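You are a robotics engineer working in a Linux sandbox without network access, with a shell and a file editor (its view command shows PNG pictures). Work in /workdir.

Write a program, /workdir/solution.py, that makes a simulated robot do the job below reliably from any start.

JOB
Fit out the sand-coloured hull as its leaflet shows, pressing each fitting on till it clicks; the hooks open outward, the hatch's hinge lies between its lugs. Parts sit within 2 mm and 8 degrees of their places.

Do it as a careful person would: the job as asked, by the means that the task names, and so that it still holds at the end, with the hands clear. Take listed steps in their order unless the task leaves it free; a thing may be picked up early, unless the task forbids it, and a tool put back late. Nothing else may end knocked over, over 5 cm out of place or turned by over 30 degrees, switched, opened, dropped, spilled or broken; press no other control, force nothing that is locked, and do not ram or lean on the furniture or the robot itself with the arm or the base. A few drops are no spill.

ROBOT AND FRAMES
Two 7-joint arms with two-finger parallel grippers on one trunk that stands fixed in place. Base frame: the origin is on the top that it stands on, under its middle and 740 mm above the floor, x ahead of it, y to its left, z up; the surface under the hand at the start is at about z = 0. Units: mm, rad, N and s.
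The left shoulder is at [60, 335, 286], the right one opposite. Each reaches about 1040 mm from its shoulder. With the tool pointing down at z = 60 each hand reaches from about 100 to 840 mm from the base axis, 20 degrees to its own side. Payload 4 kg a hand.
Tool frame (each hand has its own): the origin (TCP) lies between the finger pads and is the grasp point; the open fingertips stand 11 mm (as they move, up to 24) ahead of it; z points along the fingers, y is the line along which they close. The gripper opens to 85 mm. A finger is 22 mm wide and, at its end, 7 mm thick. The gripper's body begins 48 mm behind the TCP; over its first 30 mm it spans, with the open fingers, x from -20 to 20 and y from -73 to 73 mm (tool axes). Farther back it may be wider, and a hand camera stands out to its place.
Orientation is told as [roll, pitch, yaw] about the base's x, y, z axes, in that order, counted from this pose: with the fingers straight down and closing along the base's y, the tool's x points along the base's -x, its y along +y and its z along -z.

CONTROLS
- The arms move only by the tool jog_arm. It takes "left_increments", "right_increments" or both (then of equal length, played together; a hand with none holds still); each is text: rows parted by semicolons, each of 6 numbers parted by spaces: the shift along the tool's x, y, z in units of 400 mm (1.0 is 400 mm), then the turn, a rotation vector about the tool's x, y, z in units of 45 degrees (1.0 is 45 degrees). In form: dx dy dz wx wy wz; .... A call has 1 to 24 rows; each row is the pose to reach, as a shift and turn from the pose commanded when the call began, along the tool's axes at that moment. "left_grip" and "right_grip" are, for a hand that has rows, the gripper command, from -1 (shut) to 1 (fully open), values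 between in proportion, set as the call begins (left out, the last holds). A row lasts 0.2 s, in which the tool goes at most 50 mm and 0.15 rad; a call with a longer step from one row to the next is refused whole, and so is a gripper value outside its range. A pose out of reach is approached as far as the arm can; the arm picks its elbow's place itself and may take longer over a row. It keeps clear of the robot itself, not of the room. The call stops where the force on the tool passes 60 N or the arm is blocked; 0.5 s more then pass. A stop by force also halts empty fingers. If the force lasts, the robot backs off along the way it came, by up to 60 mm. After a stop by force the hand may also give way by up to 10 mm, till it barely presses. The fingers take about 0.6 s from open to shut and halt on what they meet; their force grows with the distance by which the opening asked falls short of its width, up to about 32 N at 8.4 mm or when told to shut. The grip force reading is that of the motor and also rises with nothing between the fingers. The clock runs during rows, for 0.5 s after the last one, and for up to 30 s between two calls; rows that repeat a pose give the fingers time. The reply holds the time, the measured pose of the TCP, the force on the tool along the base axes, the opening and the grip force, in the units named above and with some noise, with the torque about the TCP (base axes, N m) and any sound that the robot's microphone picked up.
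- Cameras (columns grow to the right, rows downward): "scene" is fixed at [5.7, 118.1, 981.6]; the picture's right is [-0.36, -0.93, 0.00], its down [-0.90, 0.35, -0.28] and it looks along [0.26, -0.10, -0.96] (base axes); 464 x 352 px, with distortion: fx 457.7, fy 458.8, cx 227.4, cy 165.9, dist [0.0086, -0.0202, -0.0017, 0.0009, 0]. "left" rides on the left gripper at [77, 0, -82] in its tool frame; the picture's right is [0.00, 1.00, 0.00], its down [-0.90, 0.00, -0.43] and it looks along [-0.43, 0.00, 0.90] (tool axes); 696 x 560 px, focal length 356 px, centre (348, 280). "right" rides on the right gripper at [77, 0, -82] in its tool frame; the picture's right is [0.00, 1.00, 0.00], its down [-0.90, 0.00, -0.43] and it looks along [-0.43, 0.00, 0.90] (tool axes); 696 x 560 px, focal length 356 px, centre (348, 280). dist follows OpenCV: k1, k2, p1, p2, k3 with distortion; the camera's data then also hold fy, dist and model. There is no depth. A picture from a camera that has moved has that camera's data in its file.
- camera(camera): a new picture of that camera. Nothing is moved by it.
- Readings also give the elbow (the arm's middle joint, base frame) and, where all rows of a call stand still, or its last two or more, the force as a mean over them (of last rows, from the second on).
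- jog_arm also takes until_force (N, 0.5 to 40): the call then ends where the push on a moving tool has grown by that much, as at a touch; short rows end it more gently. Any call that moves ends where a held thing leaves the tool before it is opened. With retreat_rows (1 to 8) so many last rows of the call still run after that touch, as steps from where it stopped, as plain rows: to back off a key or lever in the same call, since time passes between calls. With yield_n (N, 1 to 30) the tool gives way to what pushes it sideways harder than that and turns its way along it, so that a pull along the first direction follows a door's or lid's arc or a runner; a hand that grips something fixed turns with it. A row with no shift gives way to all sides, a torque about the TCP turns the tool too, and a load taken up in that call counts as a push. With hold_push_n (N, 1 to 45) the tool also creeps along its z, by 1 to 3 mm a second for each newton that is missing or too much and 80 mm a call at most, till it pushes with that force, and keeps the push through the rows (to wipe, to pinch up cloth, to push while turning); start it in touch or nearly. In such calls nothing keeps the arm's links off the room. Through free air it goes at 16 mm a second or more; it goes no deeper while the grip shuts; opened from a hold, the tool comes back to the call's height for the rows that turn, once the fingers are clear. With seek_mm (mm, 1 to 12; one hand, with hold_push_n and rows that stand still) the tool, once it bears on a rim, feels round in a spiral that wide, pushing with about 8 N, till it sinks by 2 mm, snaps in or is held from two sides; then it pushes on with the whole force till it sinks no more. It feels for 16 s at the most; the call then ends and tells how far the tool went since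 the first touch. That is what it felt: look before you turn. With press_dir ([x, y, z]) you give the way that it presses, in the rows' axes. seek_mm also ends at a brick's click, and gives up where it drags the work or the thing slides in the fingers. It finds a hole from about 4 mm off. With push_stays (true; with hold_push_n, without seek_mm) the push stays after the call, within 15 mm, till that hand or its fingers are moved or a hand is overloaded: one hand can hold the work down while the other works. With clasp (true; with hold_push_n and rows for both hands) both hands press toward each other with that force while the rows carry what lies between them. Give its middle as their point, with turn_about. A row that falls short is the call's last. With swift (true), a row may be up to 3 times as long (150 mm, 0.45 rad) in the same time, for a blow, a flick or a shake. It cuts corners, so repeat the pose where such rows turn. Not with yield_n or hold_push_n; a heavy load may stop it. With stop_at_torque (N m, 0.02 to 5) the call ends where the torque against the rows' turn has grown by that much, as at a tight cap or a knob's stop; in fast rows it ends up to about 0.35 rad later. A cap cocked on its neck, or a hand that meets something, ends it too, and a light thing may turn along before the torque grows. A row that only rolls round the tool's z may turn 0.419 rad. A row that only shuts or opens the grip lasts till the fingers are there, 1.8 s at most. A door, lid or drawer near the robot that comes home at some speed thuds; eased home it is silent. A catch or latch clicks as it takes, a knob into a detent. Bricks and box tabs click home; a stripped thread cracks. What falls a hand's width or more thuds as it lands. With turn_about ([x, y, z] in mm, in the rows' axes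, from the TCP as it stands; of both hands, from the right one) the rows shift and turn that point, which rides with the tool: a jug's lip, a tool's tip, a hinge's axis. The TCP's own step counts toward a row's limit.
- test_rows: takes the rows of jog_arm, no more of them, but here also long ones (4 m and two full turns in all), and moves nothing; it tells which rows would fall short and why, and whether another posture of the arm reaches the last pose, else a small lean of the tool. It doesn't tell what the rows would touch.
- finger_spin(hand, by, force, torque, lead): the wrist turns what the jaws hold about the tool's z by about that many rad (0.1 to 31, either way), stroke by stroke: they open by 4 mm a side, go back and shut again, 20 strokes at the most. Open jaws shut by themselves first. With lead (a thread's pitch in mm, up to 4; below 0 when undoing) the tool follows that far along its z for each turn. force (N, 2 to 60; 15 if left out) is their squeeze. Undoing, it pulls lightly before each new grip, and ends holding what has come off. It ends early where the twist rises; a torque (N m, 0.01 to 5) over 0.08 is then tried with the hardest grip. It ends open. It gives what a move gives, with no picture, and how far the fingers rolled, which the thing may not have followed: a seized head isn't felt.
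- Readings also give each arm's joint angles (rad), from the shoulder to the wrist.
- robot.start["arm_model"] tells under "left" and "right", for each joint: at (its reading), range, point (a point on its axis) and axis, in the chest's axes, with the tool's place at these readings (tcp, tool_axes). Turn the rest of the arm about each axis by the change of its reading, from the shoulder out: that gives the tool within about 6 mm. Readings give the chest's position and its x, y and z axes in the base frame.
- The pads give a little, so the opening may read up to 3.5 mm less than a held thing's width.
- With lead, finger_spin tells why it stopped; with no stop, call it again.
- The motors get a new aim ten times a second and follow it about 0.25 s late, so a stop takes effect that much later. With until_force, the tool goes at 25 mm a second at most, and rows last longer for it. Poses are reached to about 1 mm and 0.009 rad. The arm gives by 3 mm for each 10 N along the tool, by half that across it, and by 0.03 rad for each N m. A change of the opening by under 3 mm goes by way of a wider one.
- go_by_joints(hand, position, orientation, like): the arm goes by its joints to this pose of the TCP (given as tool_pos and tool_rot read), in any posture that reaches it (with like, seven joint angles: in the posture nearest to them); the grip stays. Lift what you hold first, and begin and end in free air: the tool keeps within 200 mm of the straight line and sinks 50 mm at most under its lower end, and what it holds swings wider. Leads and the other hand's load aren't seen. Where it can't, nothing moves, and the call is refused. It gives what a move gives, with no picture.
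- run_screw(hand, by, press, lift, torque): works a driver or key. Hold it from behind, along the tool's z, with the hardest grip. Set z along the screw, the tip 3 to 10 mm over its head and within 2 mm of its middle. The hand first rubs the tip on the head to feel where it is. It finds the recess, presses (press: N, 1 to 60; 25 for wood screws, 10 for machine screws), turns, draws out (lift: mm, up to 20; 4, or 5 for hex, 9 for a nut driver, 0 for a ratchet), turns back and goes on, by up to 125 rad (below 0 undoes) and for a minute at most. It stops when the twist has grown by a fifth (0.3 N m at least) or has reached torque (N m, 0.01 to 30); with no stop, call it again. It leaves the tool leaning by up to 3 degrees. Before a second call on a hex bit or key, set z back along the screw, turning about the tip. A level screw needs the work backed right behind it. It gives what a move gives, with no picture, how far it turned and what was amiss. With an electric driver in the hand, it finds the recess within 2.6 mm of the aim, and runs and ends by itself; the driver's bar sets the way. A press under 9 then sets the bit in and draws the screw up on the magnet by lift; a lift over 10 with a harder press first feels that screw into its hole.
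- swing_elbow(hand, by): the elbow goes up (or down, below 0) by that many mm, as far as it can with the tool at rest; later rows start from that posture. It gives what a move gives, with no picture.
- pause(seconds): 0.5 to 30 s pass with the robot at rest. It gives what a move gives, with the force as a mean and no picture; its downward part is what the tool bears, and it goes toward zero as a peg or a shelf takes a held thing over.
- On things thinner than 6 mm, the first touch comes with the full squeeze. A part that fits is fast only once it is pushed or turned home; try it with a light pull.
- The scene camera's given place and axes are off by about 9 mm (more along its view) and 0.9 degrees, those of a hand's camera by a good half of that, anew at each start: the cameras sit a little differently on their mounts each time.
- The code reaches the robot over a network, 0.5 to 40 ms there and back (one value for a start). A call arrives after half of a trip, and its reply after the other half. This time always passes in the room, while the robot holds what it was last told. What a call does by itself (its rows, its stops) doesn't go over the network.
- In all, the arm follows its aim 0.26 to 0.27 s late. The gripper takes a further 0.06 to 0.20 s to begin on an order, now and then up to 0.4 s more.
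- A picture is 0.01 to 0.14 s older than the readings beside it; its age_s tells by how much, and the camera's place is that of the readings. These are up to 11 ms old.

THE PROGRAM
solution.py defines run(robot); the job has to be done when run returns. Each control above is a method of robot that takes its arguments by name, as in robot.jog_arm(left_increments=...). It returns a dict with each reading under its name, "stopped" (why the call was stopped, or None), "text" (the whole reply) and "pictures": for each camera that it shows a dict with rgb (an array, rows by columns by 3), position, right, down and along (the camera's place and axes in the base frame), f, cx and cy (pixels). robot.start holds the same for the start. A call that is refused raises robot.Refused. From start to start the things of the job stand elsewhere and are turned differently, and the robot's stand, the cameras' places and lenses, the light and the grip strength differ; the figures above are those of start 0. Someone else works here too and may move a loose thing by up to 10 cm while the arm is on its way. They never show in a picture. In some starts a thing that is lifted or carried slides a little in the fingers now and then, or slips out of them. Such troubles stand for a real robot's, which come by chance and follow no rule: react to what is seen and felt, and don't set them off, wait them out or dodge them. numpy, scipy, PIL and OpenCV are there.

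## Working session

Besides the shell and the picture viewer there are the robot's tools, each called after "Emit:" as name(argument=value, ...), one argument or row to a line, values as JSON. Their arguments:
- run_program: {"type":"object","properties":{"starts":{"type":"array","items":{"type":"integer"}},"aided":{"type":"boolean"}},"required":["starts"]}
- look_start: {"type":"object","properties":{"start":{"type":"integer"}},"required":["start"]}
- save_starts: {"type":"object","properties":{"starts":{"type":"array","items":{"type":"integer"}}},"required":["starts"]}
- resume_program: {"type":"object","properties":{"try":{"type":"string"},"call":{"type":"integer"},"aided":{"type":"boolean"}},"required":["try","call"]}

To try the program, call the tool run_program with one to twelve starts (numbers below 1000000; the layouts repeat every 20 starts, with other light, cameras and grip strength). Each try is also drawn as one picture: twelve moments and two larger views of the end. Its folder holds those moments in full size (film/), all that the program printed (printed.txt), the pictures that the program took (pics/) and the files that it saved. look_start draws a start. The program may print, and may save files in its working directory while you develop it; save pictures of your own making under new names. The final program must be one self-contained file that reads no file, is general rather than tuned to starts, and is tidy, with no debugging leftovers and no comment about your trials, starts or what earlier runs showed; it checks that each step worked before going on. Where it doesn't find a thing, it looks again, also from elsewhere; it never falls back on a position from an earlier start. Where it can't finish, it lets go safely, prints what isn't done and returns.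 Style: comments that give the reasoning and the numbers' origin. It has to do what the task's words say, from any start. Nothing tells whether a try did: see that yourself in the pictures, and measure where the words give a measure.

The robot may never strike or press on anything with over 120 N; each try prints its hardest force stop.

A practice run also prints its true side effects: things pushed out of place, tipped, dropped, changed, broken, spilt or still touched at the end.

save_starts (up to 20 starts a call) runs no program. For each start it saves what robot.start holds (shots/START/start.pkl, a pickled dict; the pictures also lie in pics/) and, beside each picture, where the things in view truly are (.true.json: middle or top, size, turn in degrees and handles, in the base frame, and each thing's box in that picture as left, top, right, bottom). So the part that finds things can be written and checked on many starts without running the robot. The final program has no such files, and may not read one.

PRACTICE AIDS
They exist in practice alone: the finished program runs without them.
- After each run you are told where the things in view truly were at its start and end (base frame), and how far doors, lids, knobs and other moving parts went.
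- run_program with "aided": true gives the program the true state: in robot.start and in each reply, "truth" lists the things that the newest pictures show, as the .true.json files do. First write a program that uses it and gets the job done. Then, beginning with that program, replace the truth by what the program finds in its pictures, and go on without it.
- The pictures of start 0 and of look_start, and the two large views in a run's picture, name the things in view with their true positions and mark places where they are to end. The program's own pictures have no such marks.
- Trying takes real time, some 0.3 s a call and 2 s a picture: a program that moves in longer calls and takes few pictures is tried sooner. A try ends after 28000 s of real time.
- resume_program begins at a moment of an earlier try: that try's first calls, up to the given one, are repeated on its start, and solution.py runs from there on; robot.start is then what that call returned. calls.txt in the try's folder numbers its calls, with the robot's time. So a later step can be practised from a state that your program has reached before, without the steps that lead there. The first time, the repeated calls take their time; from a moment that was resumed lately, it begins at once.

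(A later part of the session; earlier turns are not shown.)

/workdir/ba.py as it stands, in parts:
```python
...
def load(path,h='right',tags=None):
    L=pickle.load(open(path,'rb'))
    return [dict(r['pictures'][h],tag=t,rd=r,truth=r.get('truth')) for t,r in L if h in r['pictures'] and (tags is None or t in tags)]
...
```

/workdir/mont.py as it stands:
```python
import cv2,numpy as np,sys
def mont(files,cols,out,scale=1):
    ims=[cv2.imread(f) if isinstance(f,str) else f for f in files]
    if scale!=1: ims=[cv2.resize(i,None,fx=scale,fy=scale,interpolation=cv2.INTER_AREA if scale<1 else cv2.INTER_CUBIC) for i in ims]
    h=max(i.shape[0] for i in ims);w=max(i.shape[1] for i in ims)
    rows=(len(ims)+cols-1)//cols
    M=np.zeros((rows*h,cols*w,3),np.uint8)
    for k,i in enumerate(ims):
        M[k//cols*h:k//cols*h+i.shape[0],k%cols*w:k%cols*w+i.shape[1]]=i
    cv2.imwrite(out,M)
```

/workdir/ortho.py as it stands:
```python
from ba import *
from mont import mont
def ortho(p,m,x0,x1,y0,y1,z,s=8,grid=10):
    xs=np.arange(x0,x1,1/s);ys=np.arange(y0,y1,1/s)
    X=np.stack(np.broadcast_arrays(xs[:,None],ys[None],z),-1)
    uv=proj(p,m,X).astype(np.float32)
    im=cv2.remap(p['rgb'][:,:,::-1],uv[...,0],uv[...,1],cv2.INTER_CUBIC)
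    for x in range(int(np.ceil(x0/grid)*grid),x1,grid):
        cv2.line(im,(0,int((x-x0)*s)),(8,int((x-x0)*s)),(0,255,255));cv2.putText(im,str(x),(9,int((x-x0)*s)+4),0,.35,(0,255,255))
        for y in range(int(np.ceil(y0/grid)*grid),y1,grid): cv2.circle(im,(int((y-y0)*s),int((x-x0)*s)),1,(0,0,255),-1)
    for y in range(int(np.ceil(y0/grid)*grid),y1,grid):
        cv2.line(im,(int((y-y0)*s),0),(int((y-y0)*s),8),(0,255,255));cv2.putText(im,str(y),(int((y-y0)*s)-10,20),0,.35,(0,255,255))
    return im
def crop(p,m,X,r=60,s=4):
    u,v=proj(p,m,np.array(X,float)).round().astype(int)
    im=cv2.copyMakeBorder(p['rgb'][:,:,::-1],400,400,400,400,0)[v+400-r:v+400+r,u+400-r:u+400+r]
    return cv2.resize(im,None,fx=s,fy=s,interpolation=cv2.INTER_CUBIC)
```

View /workdir/v/a.png

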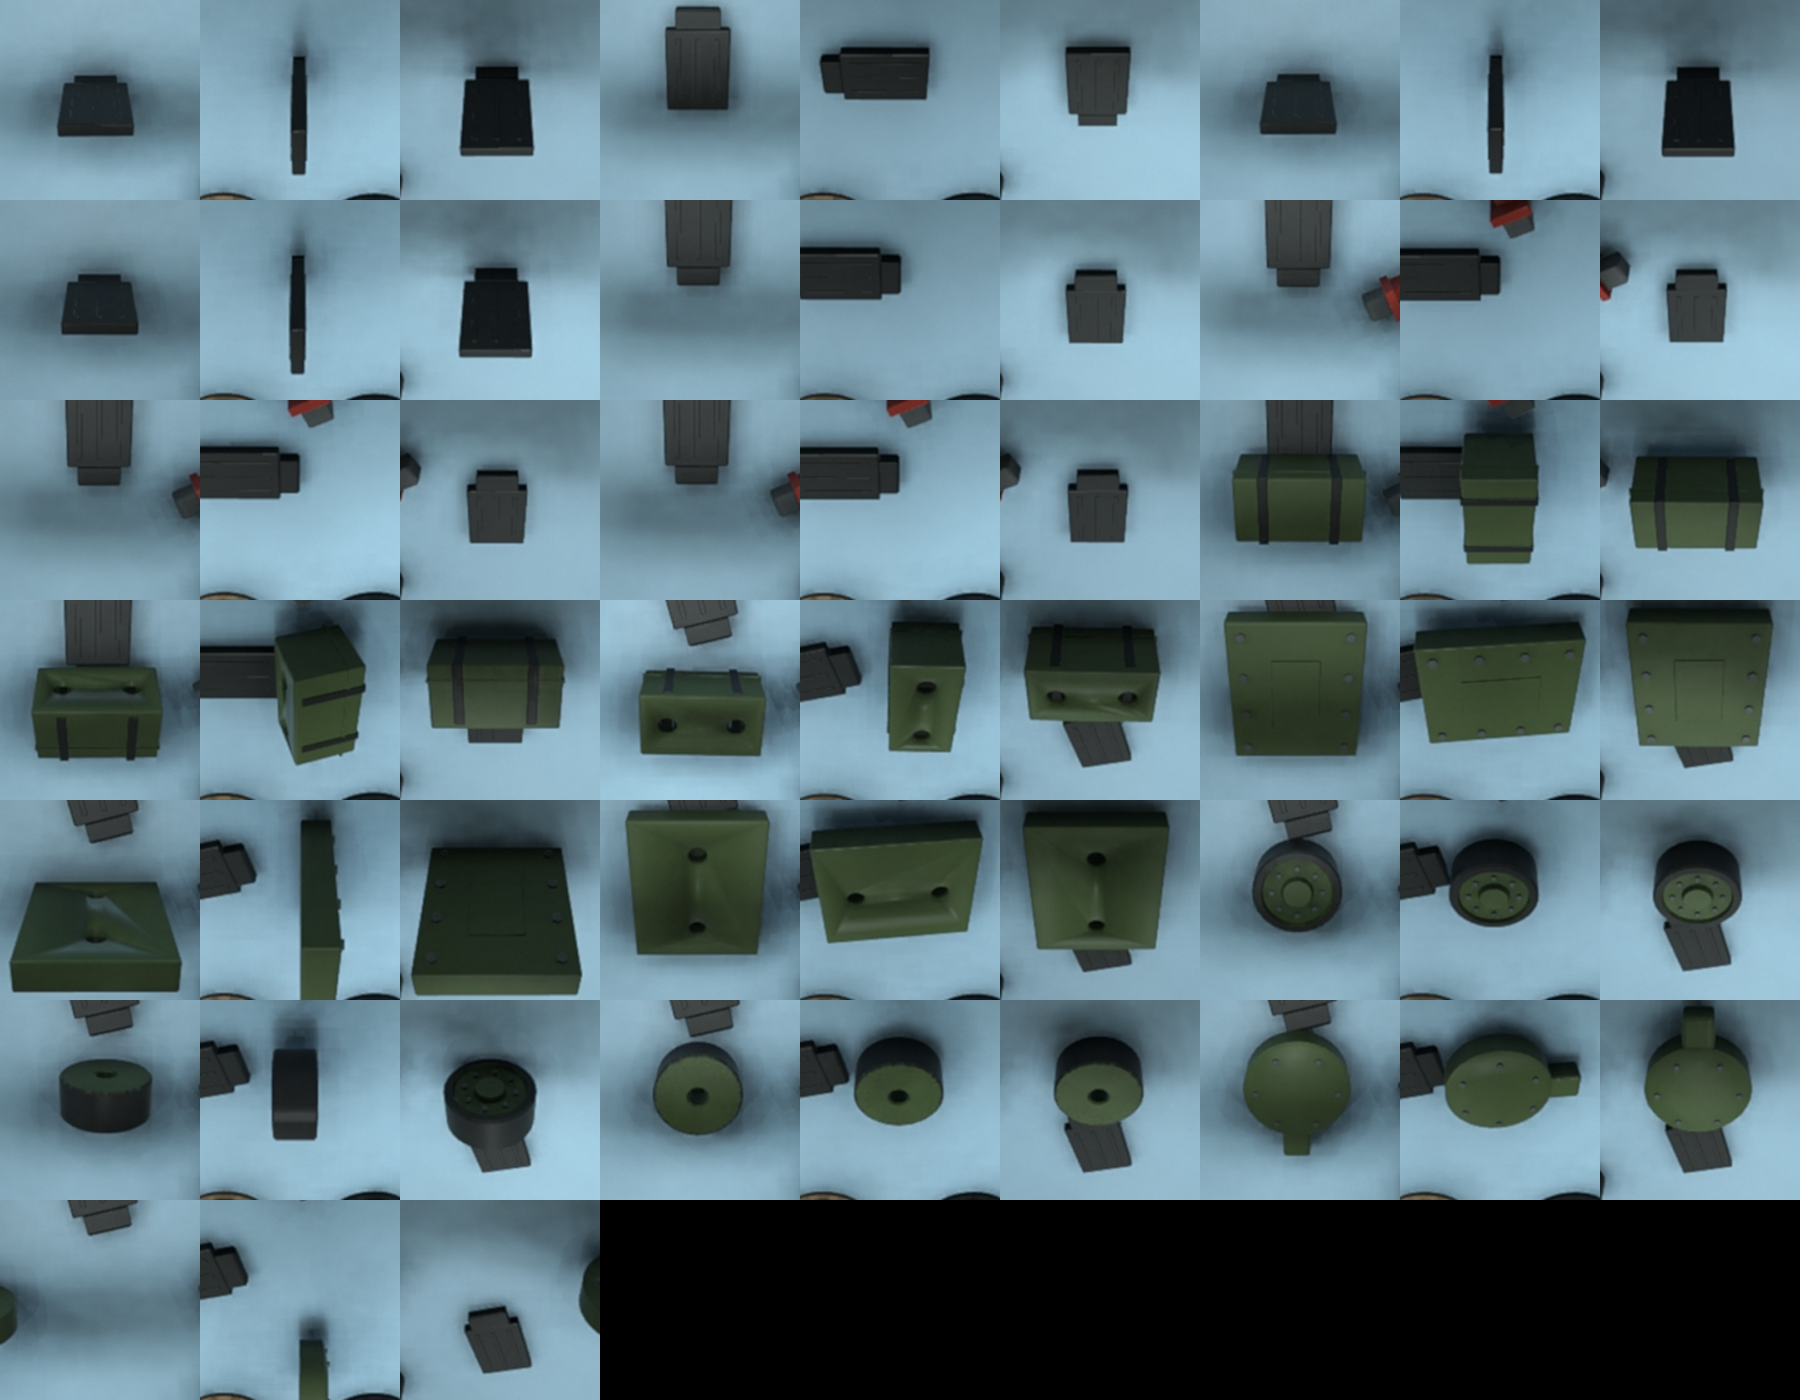

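```bash
cd /workdir; python -c "
from ortho import *
V=[p for p in load('runs/015_start24/log.pkl') if p['tag']!='hand']
m=np.zeros(6)
ims=[crop(V[i],m,[300,-129,11],60,3) for i in (15,16,17)]+[crop(V[i],m,[306,-219,16],60,3) for i in (54,55)]
ims+=[crop(V[i],m,[306,-170,14],60,3) for i in (28,)]+[crop(V[53],m,[305,-170,8],60,3)]
W=load('runs/006_start0/log.pkl');m0=np.array([-1.01,-1.01,7.18,.00196,.00304,.00067])
ims+=[crop(W[i],m0,[293,134,27],60,3) for i in (12,13)]+[crop(W[18],m0,[290,170,27],60,3)]
mont(ims,5,'v/a.png')
W=load('runs/005_start0/log.pkl')
print([(i,np.round(p['position']).tolist()) for i,p in enumerate(W)])
p=pickle.load(open('shots/0/start.pkl','rb'))['pictures']['right']
cv2.imwrite('v/b.png',ortho(p,m0,230,530,-150,350,6,3,20))
"
```

```text
[(0, [353.0, -72.0, 199.0]), (1, [412.0, -69.0, 218.0]), (2, [353.0, 9.0, 200.0]), (3, [412.0, 12.0, 217.0]), (4, [354.0, 113.0, 199.0]), (5, [410.0, 110.0, 217.0]), (6, [354.0, 201.0, 202.0]), (7, [400.0, 200.0, 213.0]), (8, [410.0, 209.0, 217.0]), (9, [410.0, 181.0, 195.0]), (10, [408.0, 119.0, 215.0]), (11, [410.0, 81.0, 197.0]), (12, [410.0, 17.0, 214.0]), (13, [410.0, 2.0, 193.0]), (14, [409.0, -61.0, 216.0]), (15, [407.0, 2.0, 244.0]), (16, [408.0, 99.0, 245.0]), (17, [405.0, -138.0, 193.0]), (18, [410.0, -77.0, 215.0]), (19, [410.0, -60.0, 196.0]), (20, [410.0, -9.0, 213.0]), (21, [411.0, 39.0, 194.0]), (22, [410.0, 50.0, 199.0]), (23, [410.0, 50.0, 199.0]), (24, [410.0, 50.0, 199.0])]
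```

View /workdir/v/a.png

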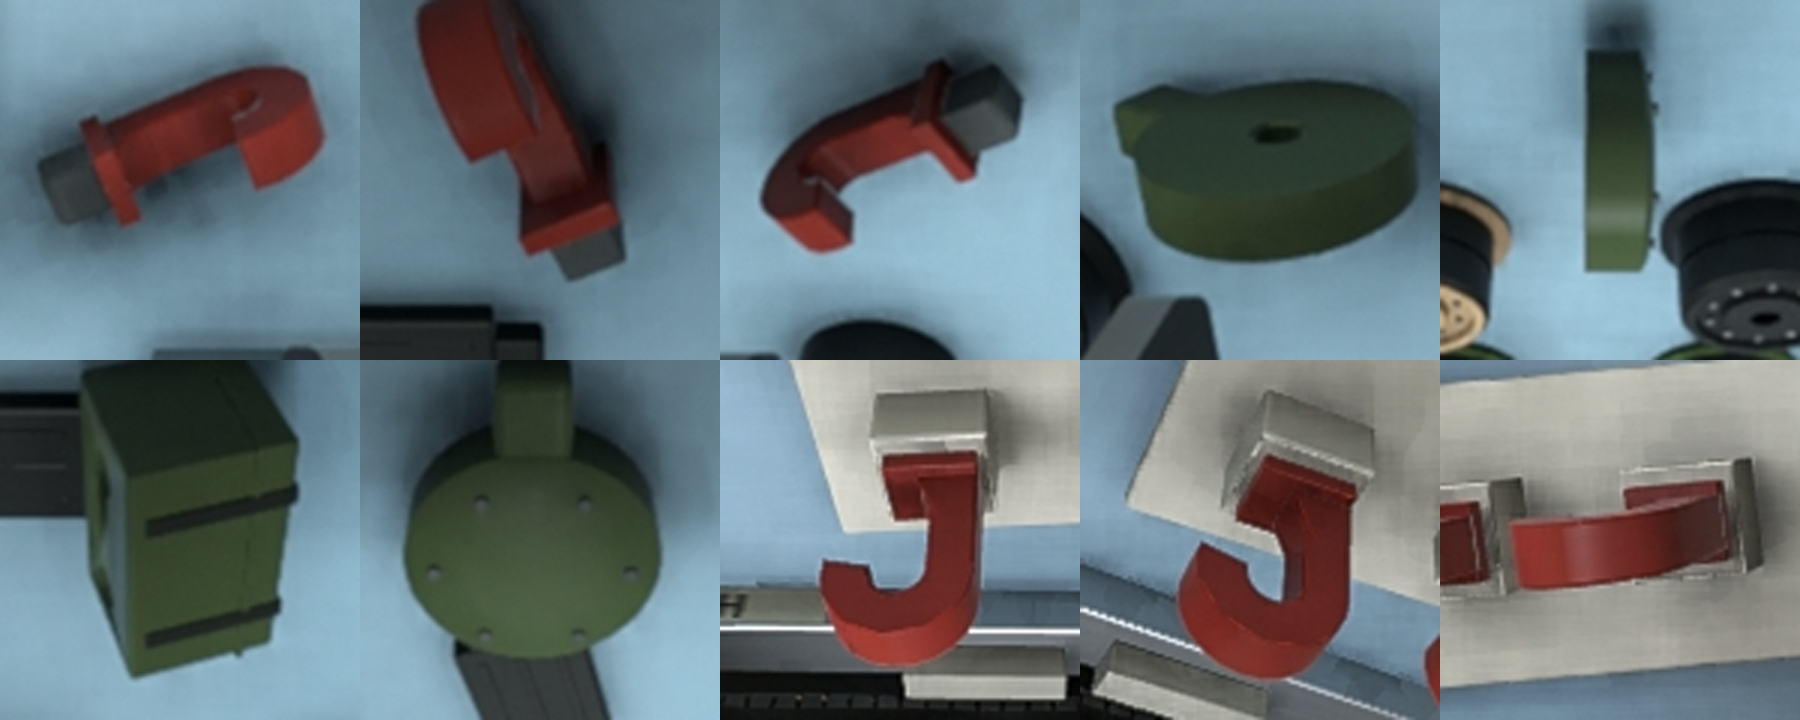

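View /workdir/v/b.png

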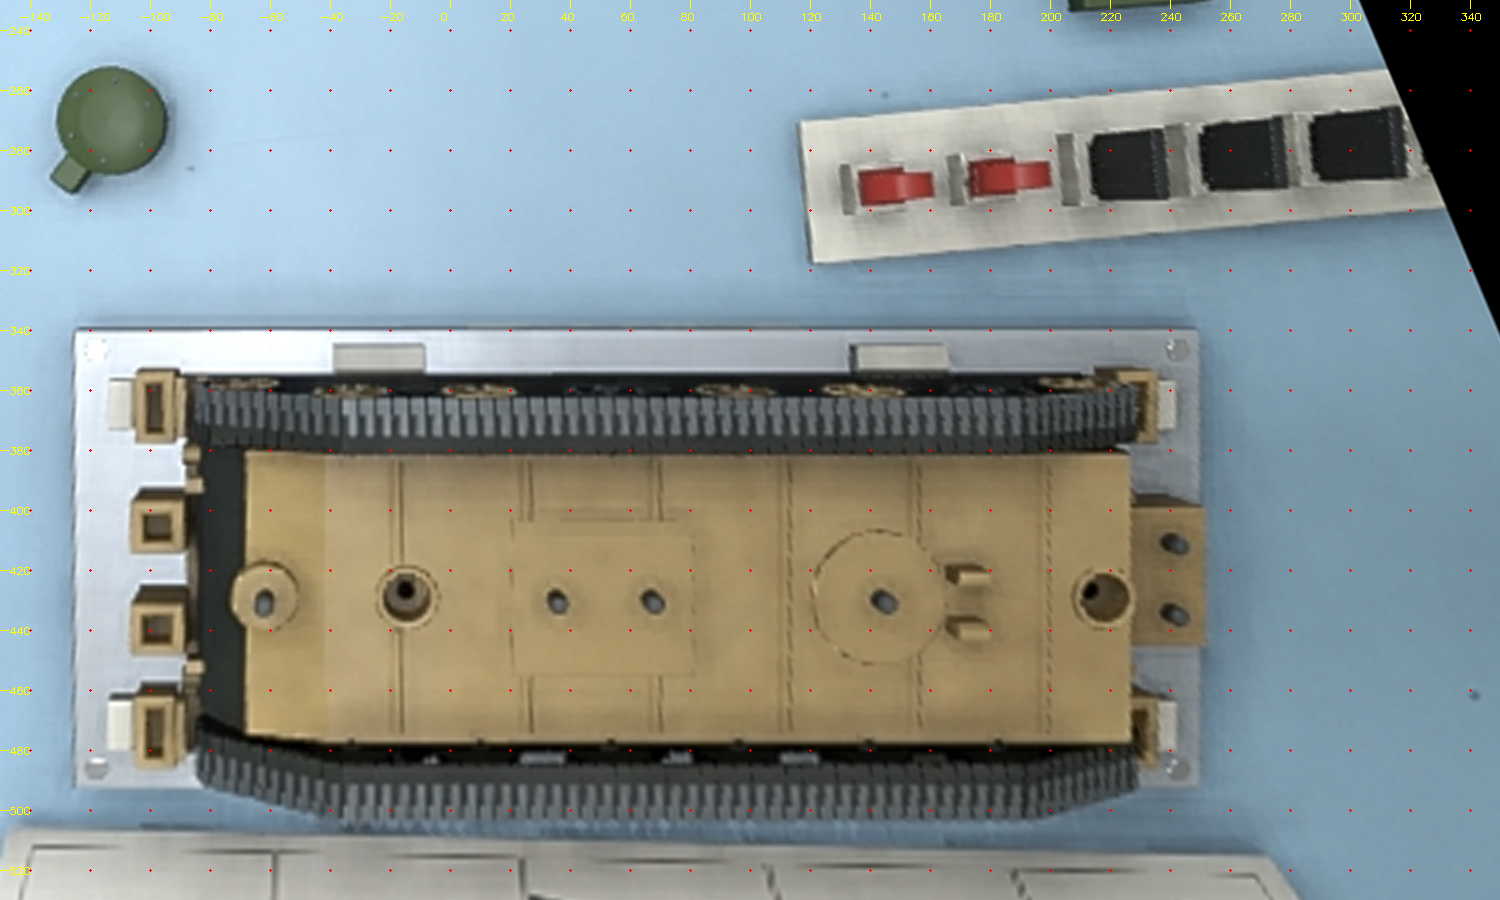

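```bash
cd /workdir && ls && ls runs && cat lib0.py kin.py
```

```text
ba.py
e1.py
e2.py
e3.py
e4.py
eng.py
hullfit.py
kin.py
lib0.py
mont.py
ortho.py
pics
runs
shots
solution.py
src
start0
t1.py
v
002_start5
003_start0
004_start0
005_start0
006_start0
007_start0
008_start0
009_start0
010_start0
011_start0
012_start4
013_start0
013_start14
013_start17
013_start20
013_start24
013_start29
013_start4
013_start40
013_start8
013_start9
014_start24
015_start24
import numpy as np, cv2, pickle, json
from scipy.spatial.transform import Rotation as Rot
R0=np.diag([-1.,1,-1])
def rpy(r,p,y): return Rot.from_euler('xyz',[r,p,y]).as_matrix()@R0
def rv(v): return Rot.from_rotvec(v).as_matrix()
def tool(yaw,tilt=0.,roll=0.): return rpy(0,0,yaw)@rv([0,tilt,0])@rv([roll,0,0])
class Bot:
    def __init__(s,robot):
        s.r=robot; s.last=robot.start; s.n=0; s.log=[]; s.yaw={'left':0.,'right':0.}
    def pose(s,h):
        return np.array(s.last[h+'_tool_pos'],float), rpy(*s.last[h+'_tool_rot'])
    def jog(s,**k):
        s.last=s.r.jog_arm(**k)
        t=s.last['text']
        for l in t.split('\n'):
            if not l.startswith(('left','right_','time','chest','right j','hardest','stops so','truth','stopped in row')) or 'leant' in l: pass
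        return s.last
    def rows(s,h,poses):
        p,R=s.pose(h)
        out=[]
        for q,Q in poses:
            d=R.T@(np.array(q)-p)/400; w=Rot.from_matrix(R.T@Q).as_rotvec()/(np.pi/4)
            out.append(' '.join('%.6f'%v for v in (*d,*w)))
        return ';'.join(out)
    def move(s,h,q,Q=None,grip=None,step=40,hold=1,**k):
        for it in range(5):
            p,R=s.pose(h)
            if Q is None: Q=R
            q=np.array(q,float)
            w=Rot.from_matrix(R.T@Q).as_rotvec()
            n=max(1,int(np.ceil(max(np.linalg.norm(q-p)/step,np.linalg.norm(w)/0.13))))
            poses=[(p+(q-p)*i/n,R@Rot.from_rotvec(w*i/n).as_matrix()) for i in range(1,min(n,22)+1)]
            poses+=[poses[-1]]*hold
            a={h+'_increments':s.rows(h,poses)}
            if grip is not None: a[h+'_grip']=grip
            r=s.jog(**a,**k)
            if n<=22 or r['stopped']: return r
    def go(s,h,q,yaw,tilt=0.,roll=0.,**k):
        p,R=s.pose(h); y0=s.yaw[h]; n=int(abs(yaw-y0)/2.)+1
        for i in range(1,n+1):
            r=s.move(h,p+(np.array(q)-p)*i/n,tool(y0+(yaw-y0)*i/n,tilt,roll),**k)
        s.yaw[h]=yaw
        return r
    def settle(s,h,q,Q=None,tol=.4,n=5):
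        for i in range(n):
            if i and np.linalg.norm(s.pose(h)[0]-q)<tol: break
            s.move(h,q,Q)
    def grip(s,h,g):
        return s.jog(**{h+'_increments':'0 0 0 0 0 0',h+'_grip':g})
    def shot(s,h,tag=''):
        r=s.r.camera(camera=h)
        s.log.append((tag,{**s.last,**r})); pickle.dump(s.log,open('log.pkl','wb'))
        return r
    def look(s,h,at,dist,tilt=0.,yaw=0.,tag='',roll=0.,zmin=100):
        Q=tool(yaw,tilt,roll)
        along=Q@np.array([-.43,0,.903]); c=np.array(at)-along*dist
        q=c-Q@np.array([77,0,-82.])
        assert q[2]>=zmin,q
        s.go(h,q,yaw,tilt,roll,hold=2)
        print(tag,q.round(),s.last[h+'_tool_pos'],s.last[h+'_tool_rot'],s.last[h+'_joint angles'])
        return s.shot(h,tag)
    def jgo(s,h,p,R,q3=0.):
        C=Chain(s.r.start,h);p=np.array(p,float);q=C.ik(p,R,q3)
        s.last=s.r.go_by_joints(hand=h,position=p.tolist(),orientation=Rot.from_matrix(R@R0).as_euler('xyz').tolist(),like=q.tolist())
        0 and print('jgo',h,p.round(),q.round(2),s.last[h+'_tool_pos'],np.round(s.last[h+'_joint angles'],2),s.last['time_s'],s.last['stopped'],[l for l in s.last['text'].split('\n') if 'leant' in l or 'way' in l])
        s.last=s.r.pause(seconds=.5)
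def camat(c,at,down):
    # tool pose that puts the camera at c looking at `at`, picture's down about `down`
    z=np.array(at,float)-c;z/=np.linalg.norm(z);x=np.cross(down,z);x/=np.linalg.norm(x)
    Rc=np.c_[x,np.cross(z,x),z];a=np.arcsin(.4308)
    M=np.array([[0,1,0],[-np.cos(a),0,-np.sin(a)],[-np.sin(a),0,np.cos(a)]]).T
    R=Rc@M.T;return c-R@[77,0,-82.],R
def tip(w): return np.interp(w,[0,13,30,51,68,85],[24.1,24.1,23.6,20.8,16.8,11])
def fine(b,h,p,R,tol=.3):
    for i in range(4):
        b.last=b.r.go_by_joints(hand=h,position=list(map(float,p)),orientation=Rot.from_matrix(R@R0).as_euler('xyz').tolist(),like=b.last[h+'_joint angles'])
        pass
        if np.linalg.norm((b.pose(h)[0]-p)[:2])<tol: break
def push(b,h,F,n,**k): return b.jog(**{h+'_increments':';'.join(['0 0 0 0 0 0']*n)},hold_push_n=F,**k)
class Spy:
    def __init__(s,r): s.r=r; s.start=r.start; s.Refused=r.Refused; s.n=0; s.f=open('replies.txt','w')
    def __getattr__(s,k):
        def f(**a):
            s.n+=1
            try: r=getattr(s.r,k)(**a)
            except s.Refused as e: print('   !!',s.n,k,e); raise
            s.f.write('#%d %s %s\n%s\n'%(s.n,k,str(a)[:200],r['text'].split('truth')[0]));s.f.flush()
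            for l in r['text'].split('\n'):
                if k!='camera' and (not l.startswith(('left','right','time','chest','hardest','stops so','truth','head')) or 'leant' in l or 'hand' in l[:12]): print('   >>',s.n,k,l[:200])
            return r
        return f
def park(b,h):
    C=Chain(b.r.start,h);q=np.array([0,0,0,1.1,0,1.1,b.last[h+'_joint angles'][6]]);p,R=C.fk(q)[:2]
    b.last=b.r.go_by_joints(hand=h,position=p.tolist(),orientation=Rot.from_matrix(R@R0).as_euler('xyz').tolist(),like=q.tolist())
import numpy as np
from scipy.spatial.transform import Rotation as Rot
def hat(a): return np.array([[0,-a[2],a[1]],[a[2],0,-a[0]],[-a[1],a[0],0]])
class Chain:
    def __init__(s,start,h):
        m=start['arm_model'][h];C=np.array(start['chest axes']).T;c=np.array(start['chest position'])
        s.at=np.array(m['at']);s.lim=np.array(m['range']);s.pt=np.array(m['point'])@C.T+c
        a=np.array(m['axis'])@C.T;s.ax=a/np.linalg.norm(a,axis=1)[:,None]
        s.K=[hat(a) for a in s.ax];s.K2=[k@k for k in s.K]
        s.tcp=C@np.array(m['tcp'])+c;s.R=Rot.from_matrix(C@np.array(m['tool_axes']).T).as_matrix()
    def fk(s,q):
        R=np.eye(3);t=np.zeros(3);P=[];A=[]
        for i,d in enumerate(np.asarray(q)-s.at):
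            P.append(R@s.pt[i]+t);A.append(R@s.ax[i])
            R=R@(np.eye(3)+np.sin(d)*s.K[i]+(1-np.cos(d))*s.K2[i]);t=P[-1]-R@s.pt[i]
        return R@s.tcp+t,R@s.R,np.array(P),np.array(A)
    def ik(s,p,R,q3=0.,q=None):
        if q is None:
            w=p-R[:,2]*310-s.pt[1];az=np.arctan2(w[1],w[0])*np.sign(s.ax[0,2])
            q=np.array([az,.5,q3,1.6,0,1.,0]);Rn=s.fk(q)[1]
            q[6]=np.arctan2(R[:,0]@Rn[:,1],R[:,0]@Rn[:,0])*np.sign(s.fk(q)[3][6]@Rn[:,2])
        q=np.array(q,float);q[2]=q3;idx=[0,1,3,4,5,6]
        for it in range(40):
            t,Rn,P,A=s.fk(q);e=np.r_[p-t,300*Rot.from_matrix(R@Rn.T).as_rotvec()]
            if abs(e).max()<.05:
                return (q+np.pi)%(2*np.pi)-np.pi
            J=np.c_[np.cross(A,t-P),300*A].T[:,idx]
            d=J.T@np.linalg.solve(J@J.T+25*np.eye(6),e);q[idx]+=d/max(1,abs(d).max()/.5)
        return None
```

```bash
cd /workdir && cat eng.py hullfit.py ba.py
```

```text
import numpy as np, cv2
from scipy.spatial import ConvexHull
from scipy.spatial.transform import Rotation as Rot
from scipy.optimize import least_squares
def rv(v): return Rot.from_rotvec(v).as_matrix()
def box(x0,x1,y0,y1,z0,z1): return np.array([[x,y,z] for x in (x0,x1) for y in (y0,y1) for z in (z0,z1)],float)
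def turned(x,y,*rings,n=24):
    a=np.arange(n)*2*np.pi/n
    return np.vstack([np.c_[x+r*np.cos(a),y+r*np.sin(a),np.full(n,z)] for r,z in rings])
class Model:
    def __init__(s,solids,step=1.):
        s.planes=[];s.kind=np.array([k for k,_ in solids]);A=[];off=0
        s.verts=np.vstack([v for _,v in solids])
        for si,(k,v) in enumerate(solids):
            h=ConvexHull(v);eq=h.equations
            s.planes.append(eq[np.unique(eq.round(5),axis=0,return_index=True)[1]])
            for i,nb in enumerate(h.neighbors):
                for c,j in enumerate(nb):
                    if j>i and eq[i,:3]@eq[j,:3]<.9999:
                        a,b=np.delete(h.simplices[i],c); n=max(1,int(round(np.linalg.norm(v[a]-v[b])/step)))
                        for t in (np.arange(n)+.5)/n: A.append([a+off,b+off,t,si,*eq[i,:3],*eq[j,:3]])
            off+=len(v)
        A=np.array(A);s.a=A[:,0].astype(int);s.b=A[:,1].astype(int);s.t=A[:,2:3];s.solid=A[:,3].astype(int);s.n1=A[:,4:7];s.n2=A[:,7:]
        s.P=s.verts[s.a]*(1-s.t)+s.verts[s.b]*s.t;s.T=s.verts[s.b]-s.verts[s.a]
    def cast(s,c,D):
        best=np.full(len(D),np.inf);who=np.full(len(D),-1)
        for i,pl in enumerate(s.planes):
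            nd=D@pl[:,:3].T;t=-(pl[:,:3]@c+pl[:,3])/np.where(abs(nd)<1e-12,1e-12,nd)
            t0=np.where(nd<0,t,-np.inf).max(1);t1=np.where(nd>=0,t,np.inf).min(1)
            hit=(t0<t1)&(t0>0)&(t0<best);best[hit]=t0[hit];who[hit]=i
        return best,who
    def outline(s,c,R,f,kinds,margin=2.):
        # c,R: camera in the model frame
        D=s.P-c
        i=np.flatnonzero(((D*s.n1).sum(1)*(D*s.n2).sum(1)<0)&np.isin(s.kind[s.solid],kinds))
        Y=D[i]@R; i=i[Y[:,2]>20];Y=Y[Y[:,2]>20]
        N=np.cross(D[i],s.T[i]);N*=np.sign((N*(s.n1[i]+s.n2[i])).sum(1))[:,None]
        n=(N@R)[:,:2];n/=np.linalg.norm(n,axis=1)[:,None]+1e-12
        u=Y[:,:2]/Y[:,2:]; ok=np.ones(len(i),bool);k=s.kind[s.solid[i]]
        for o in (-margin,-.3,.3,margin):
            t,w=s.cast(c,np.c_[u+n*o/f,np.ones(len(u))]@R.T)
            same=(w>=0)&(s.kind[w]==k)
            ok&=same if o<0 else ~same&((t>Y[:,2])|(s.kind[w]=='sand'))
        return i[ok],u[ok]*f,n[ok]
def edges(img,uv,n,w,reach):
    s=np.arange(-reach-1,reach+1.01,.5,dtype=np.float32)
    P=(uv[:,None]+n[:,None]*s[None,:,None]).astype(np.float32)
    I=cv2.remap(img,P[...,0],P[...,1],cv2.INTER_CUBIC)
    prof=(I*w[:,None]).sum(2);g=prof[:,2:]-prof[:,:-2];s=s[1:-1]
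    pk=(g[:,1:-1]>=g[:,2:])&(g[:,1:-1]>g[:,:-2])
    sc=np.where(pk,g[:,1:-1]*np.exp(-.5*(s[1:-1]/reach)**2),-1);k=sc.argmax(1)+1;r=np.arange(len(k))
    a,b,c=g[r,k-1],g[r,k],g[r,k+1]
    d=s[k]+.25*(a-c)/np.minimum(a-2*b+c,-1e-6)
    H,W=img.shape[:2]
    ins=(uv[:,0]>reach+3)&(uv[:,0]<W-reach-4)&(uv[:,1]>reach+3)&(uv[:,1]<H-reach-4)
    return d,np.where((sc.max(1)>0)&ins,b,0)
from eng import *
from ba import load,cam,proj
from mont import mont
import json,sys
Q=dict(dw=42.7,dz=52,gy=-128.5,gz=45,gk=-106.5,ry=132.5,r2=138,r2z=42,hx=15.8,hy=-159.8,hw=8,hz=32,hz0=14,fx=51,fy0=-160,fy1=153,fw=6,fl=10.7,fz=24,fz0=12,
 sw=21.5,sy=168.8,sz=31,sz0=12,pr=3,pt=1.7,pc=1.6,by=-123,br=10,bz=52,wz=63,p1=-38.3,p2=-10,pz=53,pzt=60,ky=57.7,kz=53,kzt=60,bx=11,bpy=157.8,bzt=41)
def solids(q):
    g=type('o',(),q)
    S=[('sand',np.array([[x,y,z] for x in(-g.dw,g.dw) for y,z in((g.gy,g.gz),(g.gk,g.dz),(g.ry,g.dz),(g.r2,g.r2z))]))]
    S+=[('dark',box(-42,42,-146,-128,12,42)),('sand',box(-42,42,-120,138,12,41))]
    for s in(-1,1):
        S.append(('dark',np.array([[s*x,y,z] for x in(46,64) for y,z in((-148,22),(-148,34),(-135,44),(-100,58),(100,58),(132,44),(145,34),(145,22),(130,10),(-130,10))])))
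        S.append(('sand',box(s*g.hx-g.hw,s*g.hx+g.hw,g.hy-g.hw,g.hy+g.hw,g.hz0,g.hz)))
        for y in(g.fy0,g.fy1): S.append(('sand',box(s*g.fx-g.fl,s*g.fx+g.fl,y-g.fw,y+g.fw,g.fz0,g.fz)))
        S.append(('sand',box(s*44,s*60,-155,-146,12,22)));S.append(('sand',box(s*44,s*60,138,148,12,20)))
        S.append(('sand',box(s*25,s*38,-152,-144,20,36)));S.append(('sand',box(s*25,s*30,136,143,20,36)))
    S.append(('sand',box(-42,42,-153,-145,12,20)))
    S.append(('sand',box(-g.sw,g.sw,130,g.sy,g.sz0,g.sz)))
    S.append(('sand',turned(0,g.by,(g.br,44),(g.br,g.bz))))
    S.append(('sand',box(-23,23,-51,3,50,g.pz)));S.append(('sand',turned(0,57.7,(20,50),(20,g.kz))))
    for x,y,z0,z1 in((0,g.by,g.bz,g.wz),(0,g.p1,g.pz,g.pzt),(0,g.p2,g.pz,g.pzt),(0,g.ky,g.kz,g.kzt),(g.bx,g.bpy,g.sz,g.bzt),(-g.bx,g.bpy,g.sz,g.bzt)):
        S.append(('pin',turned(x,y,(g.pr,z0),(g.pr,z1-g.pc),(g.pt,z1))))
    return S
WT={'sand':[-1,0,1],'pin':[1,.3,-.7]}
FM=np.zeros((560,696),np.uint8)
cv2.fillPoly(FM,[np.array(a) for a in([[0,470],[150,350],[225,345],[225,420],[170,560],[0,560]],[[696,470],[546,350],[471,345],[471,420],[526,560],[696,560]])],1)
if __name__=='__main__':
    np.set_printoptions(suppress=True,linewidth=170,precision=3)
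    V=load('runs/005_start0/log.pkl')[:-2]+[p for p in load('runs/003_start0/log.pkl') if p['position'][2]<300 and p['position'][0]>200]
    for p in V: p['im']=cv2.GaussianBlur(p['rgb'].astype(np.float32),(0,0),.6)
    names=list(Q);q0=np.array([Q[k] for k in names],float);q=q0.copy()
    m=np.array([-0.4,-0.5,6.7,0.0045,0.0005,-0.0008]);H=np.zeros(3)
    vs=lambda q:np.vstack([v for _,v in solids(dict(zip(names,q)))])
    dV=np.stack([vs(q+e)-vs(q) for e in np.eye(len(q))],-1)
    def world(H,P): return P@rv([0,0,H[1]]).T+[415+H[0],65,0]
    for reach in (5,4,3,2,2):
        M=Model(solids(dict(zip(names,q))),1.0);O=[]
        for p in V:
            c,R=cam(p,m);Rh=rv([0,0,H[1]]);i,u,n=M.outline(Rh.T@(c-[415+H[0],65,0]),Rh.T@R,p['f'],['sand','pin'])
            u=u+[p['cx'],p['cy']];ok=(u[:,0]>5)&(u[:,0]<690)&(u[:,1]>5)&(u[:,1]<554)
            ok[ok]=FM[u[ok,1].astype(int),u[ok,0].astype(int)]==0
            ok&=~np.isin(M.solid[i],[2,7,8,9,10,15,16,17,18,19])
            i,u,n=i[ok],u[ok],n[ok]
            if len(i)<5: O.append(None);continue
            d,g=edges(p['im'],u,n,np.array([WT[k] for k in M.kind[M.solid[i]]],np.float32),reach);ok=g>6
            i=i[ok];O.append((i,(u+n*d[:,None])[ok],n[ok],dV[M.a[i]]*(1-M.t[i,:,None])+dV[M.b[i]]*M.t[i,:,None]))
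        def rview(p,o,m,H,dq,f=0): 
            uv=proj(p,m,world(H,M.P[o[0]]+o[3]@dq)); return ((uv+(uv-[348,280])*f-o[1])*o[2]).sum(1)
        def res(x): return np.concatenate([rview(p,o,x[:6],x[6:9],x[9:]-q)for p,o in zip(V,O) if o]+[(x[9:]-q0)*.3,x[8:9]])
        s=least_squares(res,np.r_[m,H,q],loss='cauchy',f_scale=reach*.15,x_scale='jac',max_nfev=15)
        print(len(s.fun),np.median(abs(s.fun)),s.x[:9]*[1,1,1,1e3,1e3,1e3,1,1e3,1]);m=s.x[:6];H=s.x[6:9];dq=s.x[9:]-q;q=s.x[9:]
    print({k:round(float(v),2) for k,v in zip(names,q)})
    ims=[]
    for k,(p,o) in enumerate(zip(V,O)):
        if not o: continue
        s=least_squares(lambda x:np.r_[rview(p,o,m+[x[0],x[1],x[2],0,0,0],H,dq),x*.1],np.zeros(3),loss='cauchy',f_scale=.3)
        print(k,len(o[0]),np.median(abs(rview(p,o,m,H,dq))).round(2),np.median(abs(s.fun)).round(2),s.x.round(2),end=' | ')
        im=cv2.resize(p['rgb'][:,:,::-1],None,fx=2,fy=2,interpolation=cv2.INTER_CUBIC)
        for (u,v),r in zip(proj(p,m,world(H,M.P[o[0]])),rview(p,o,m,H,dq)): cv2.circle(im,(int(u*2+1),int(v*2+1)),1,(0,255,0) if abs(r)<.6 else (0,0,255),-1)
        ims.append(im[200:900,300:1100])
    mont([ims[k] for k in(0,7,9,17)],2,'v/a.png')
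import numpy as np,cv2,pickle,sys
from scipy.optimize import least_squares
from scipy.spatial.transform import Rotation as Rot
from scipy.sparse import lil_matrix
from lib0 import rpy,rv
def camof(p): return np.array(p['position'],float),np.array([p['right'],p['down'],p['along']],float).T
def load(path,h='right',tags=None):
    L=pickle.load(open(path,'rb'))
    return [dict(r['pictures'][h],tag=t,rd=r,truth=r.get('truth')) for t,r in L if h in r['pictures'] and (tags is None or t in tags)]
def cam(p,m):
    c,R=camof(p); return c+R@m[:3],R@rv(m[3:6])
def proj(p,m,X):
    c,R=cam(p,m); Y=(X-c)@R; return Y[...,:2]/Y[...,2:]*p['f']+[p['cx'],p['cy']]
def ray(p,m,uv):
    c,R=cam(p,m); uv=np.atleast_2d(uv); d=np.c_[(uv-[p['cx'],p['cy']])/p['f'],np.ones(len(uv))]@R.T
    return c,d/np.linalg.norm(d,axis=1)[:,None]
def tri(c1,d1,c2,d2):
    b=(d1*d2).sum(1); w=c1-c2; d=d1@w; e=d2@w; den=1-b*b+1e-12
    s=(b*e-d)/den; t=(e-b*d)/den
    P=c1+d1*s[:,None];Q=c2+d2*t[:,None]
    return (P+Q)/2,np.linalg.norm(P-Q,axis=1),b
if __name__=='__main__':
    V=load(sys.argv[1])[:-3]
    sift=cv2.SIFT_create(contrastThreshold=.02,enable_precise_upscale=True)
    F=[sift.detectAndCompute(cv2.cvtColor(p['rgb'],cv2.COLOR_RGB2GRAY),None) for p in V]
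    M=[];m=np.zeros(6)
    for i in range(len(V)):
        for j in range(i):
            mm=[a for a,b in cv2.BFMatcher().knnMatch(F[i][1],F[j][1],k=2) if a.distance<.6*b.distance]
            if len(mm)<5: continue
            a=np.array([F[i][0][x.queryIdx].pt for x in mm]);b=np.array([F[j][0][x.trainIdx].pt for x in mm])
            X,g,cs=tri(*ray(V[i],m,a),*ray(V[j],m,b))
            ok=(g<12)&(X[:,2]>-15)&(X[:,2]<90)&(cs<.99)
            if ok.sum()>=4: M.append((i,j,a[ok],b[ok]))
    print(len(M),sum(len(x[2]) for x in M))
    def res(x,pv=False):
        o=[]
        for i,j,a,b in M:
            mi=x[:6]+(x[9+6*i:15+6*i] if pv else 0);mj=x[:6]+(x[9+6*j:15+6*j] if pv else 0)
            def fix(u): 
                d=(u-[348,280]-x[7:9]); return d/(1+x[6])+[348,280]
            c1,d1=ray(V[i],mi,fix(a));c2,d2=ray(V[j],mj,fix(b))
            n=np.cross(d1,d2);n/=np.linalg.norm(n,axis=1)[:,None]
            o.append(n@(c1-c2))
        if pv: o.append((x[9:].reshape(-1,6)/[1,1,1,.005,.005,.005]).ravel()*.15)
        o.append(x[6:9]*W)
        return np.concatenate(o)
    for W in (np.array([1e5,1e3,1e3]),np.array([0,0,0.])):
        x=np.zeros(9)
        for fs in (3,1,.3): x=least_squares(res,x,loss='cauchy',f_scale=fs,x_scale=[1,1,1,.005,.005,.005,.005,1,1]).x
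        print(x.round(4),np.median(abs(res(x))))
    W=np.array([1e5,1e3,1e3]);x[6:]=0
    s=least_squares(res,np.r_[x,np.zeros(6*len(V))],args=(True,),loss='cauchy',f_scale=.3,x_scale='jac',max_nfev=20)
    np.set_printoptions(suppress=True,linewidth=150)
    print(s.x[:9].round(4),np.median(abs(s.fun)));print(s.x[9:].reshape(-1,6).std(0).round(4))
```

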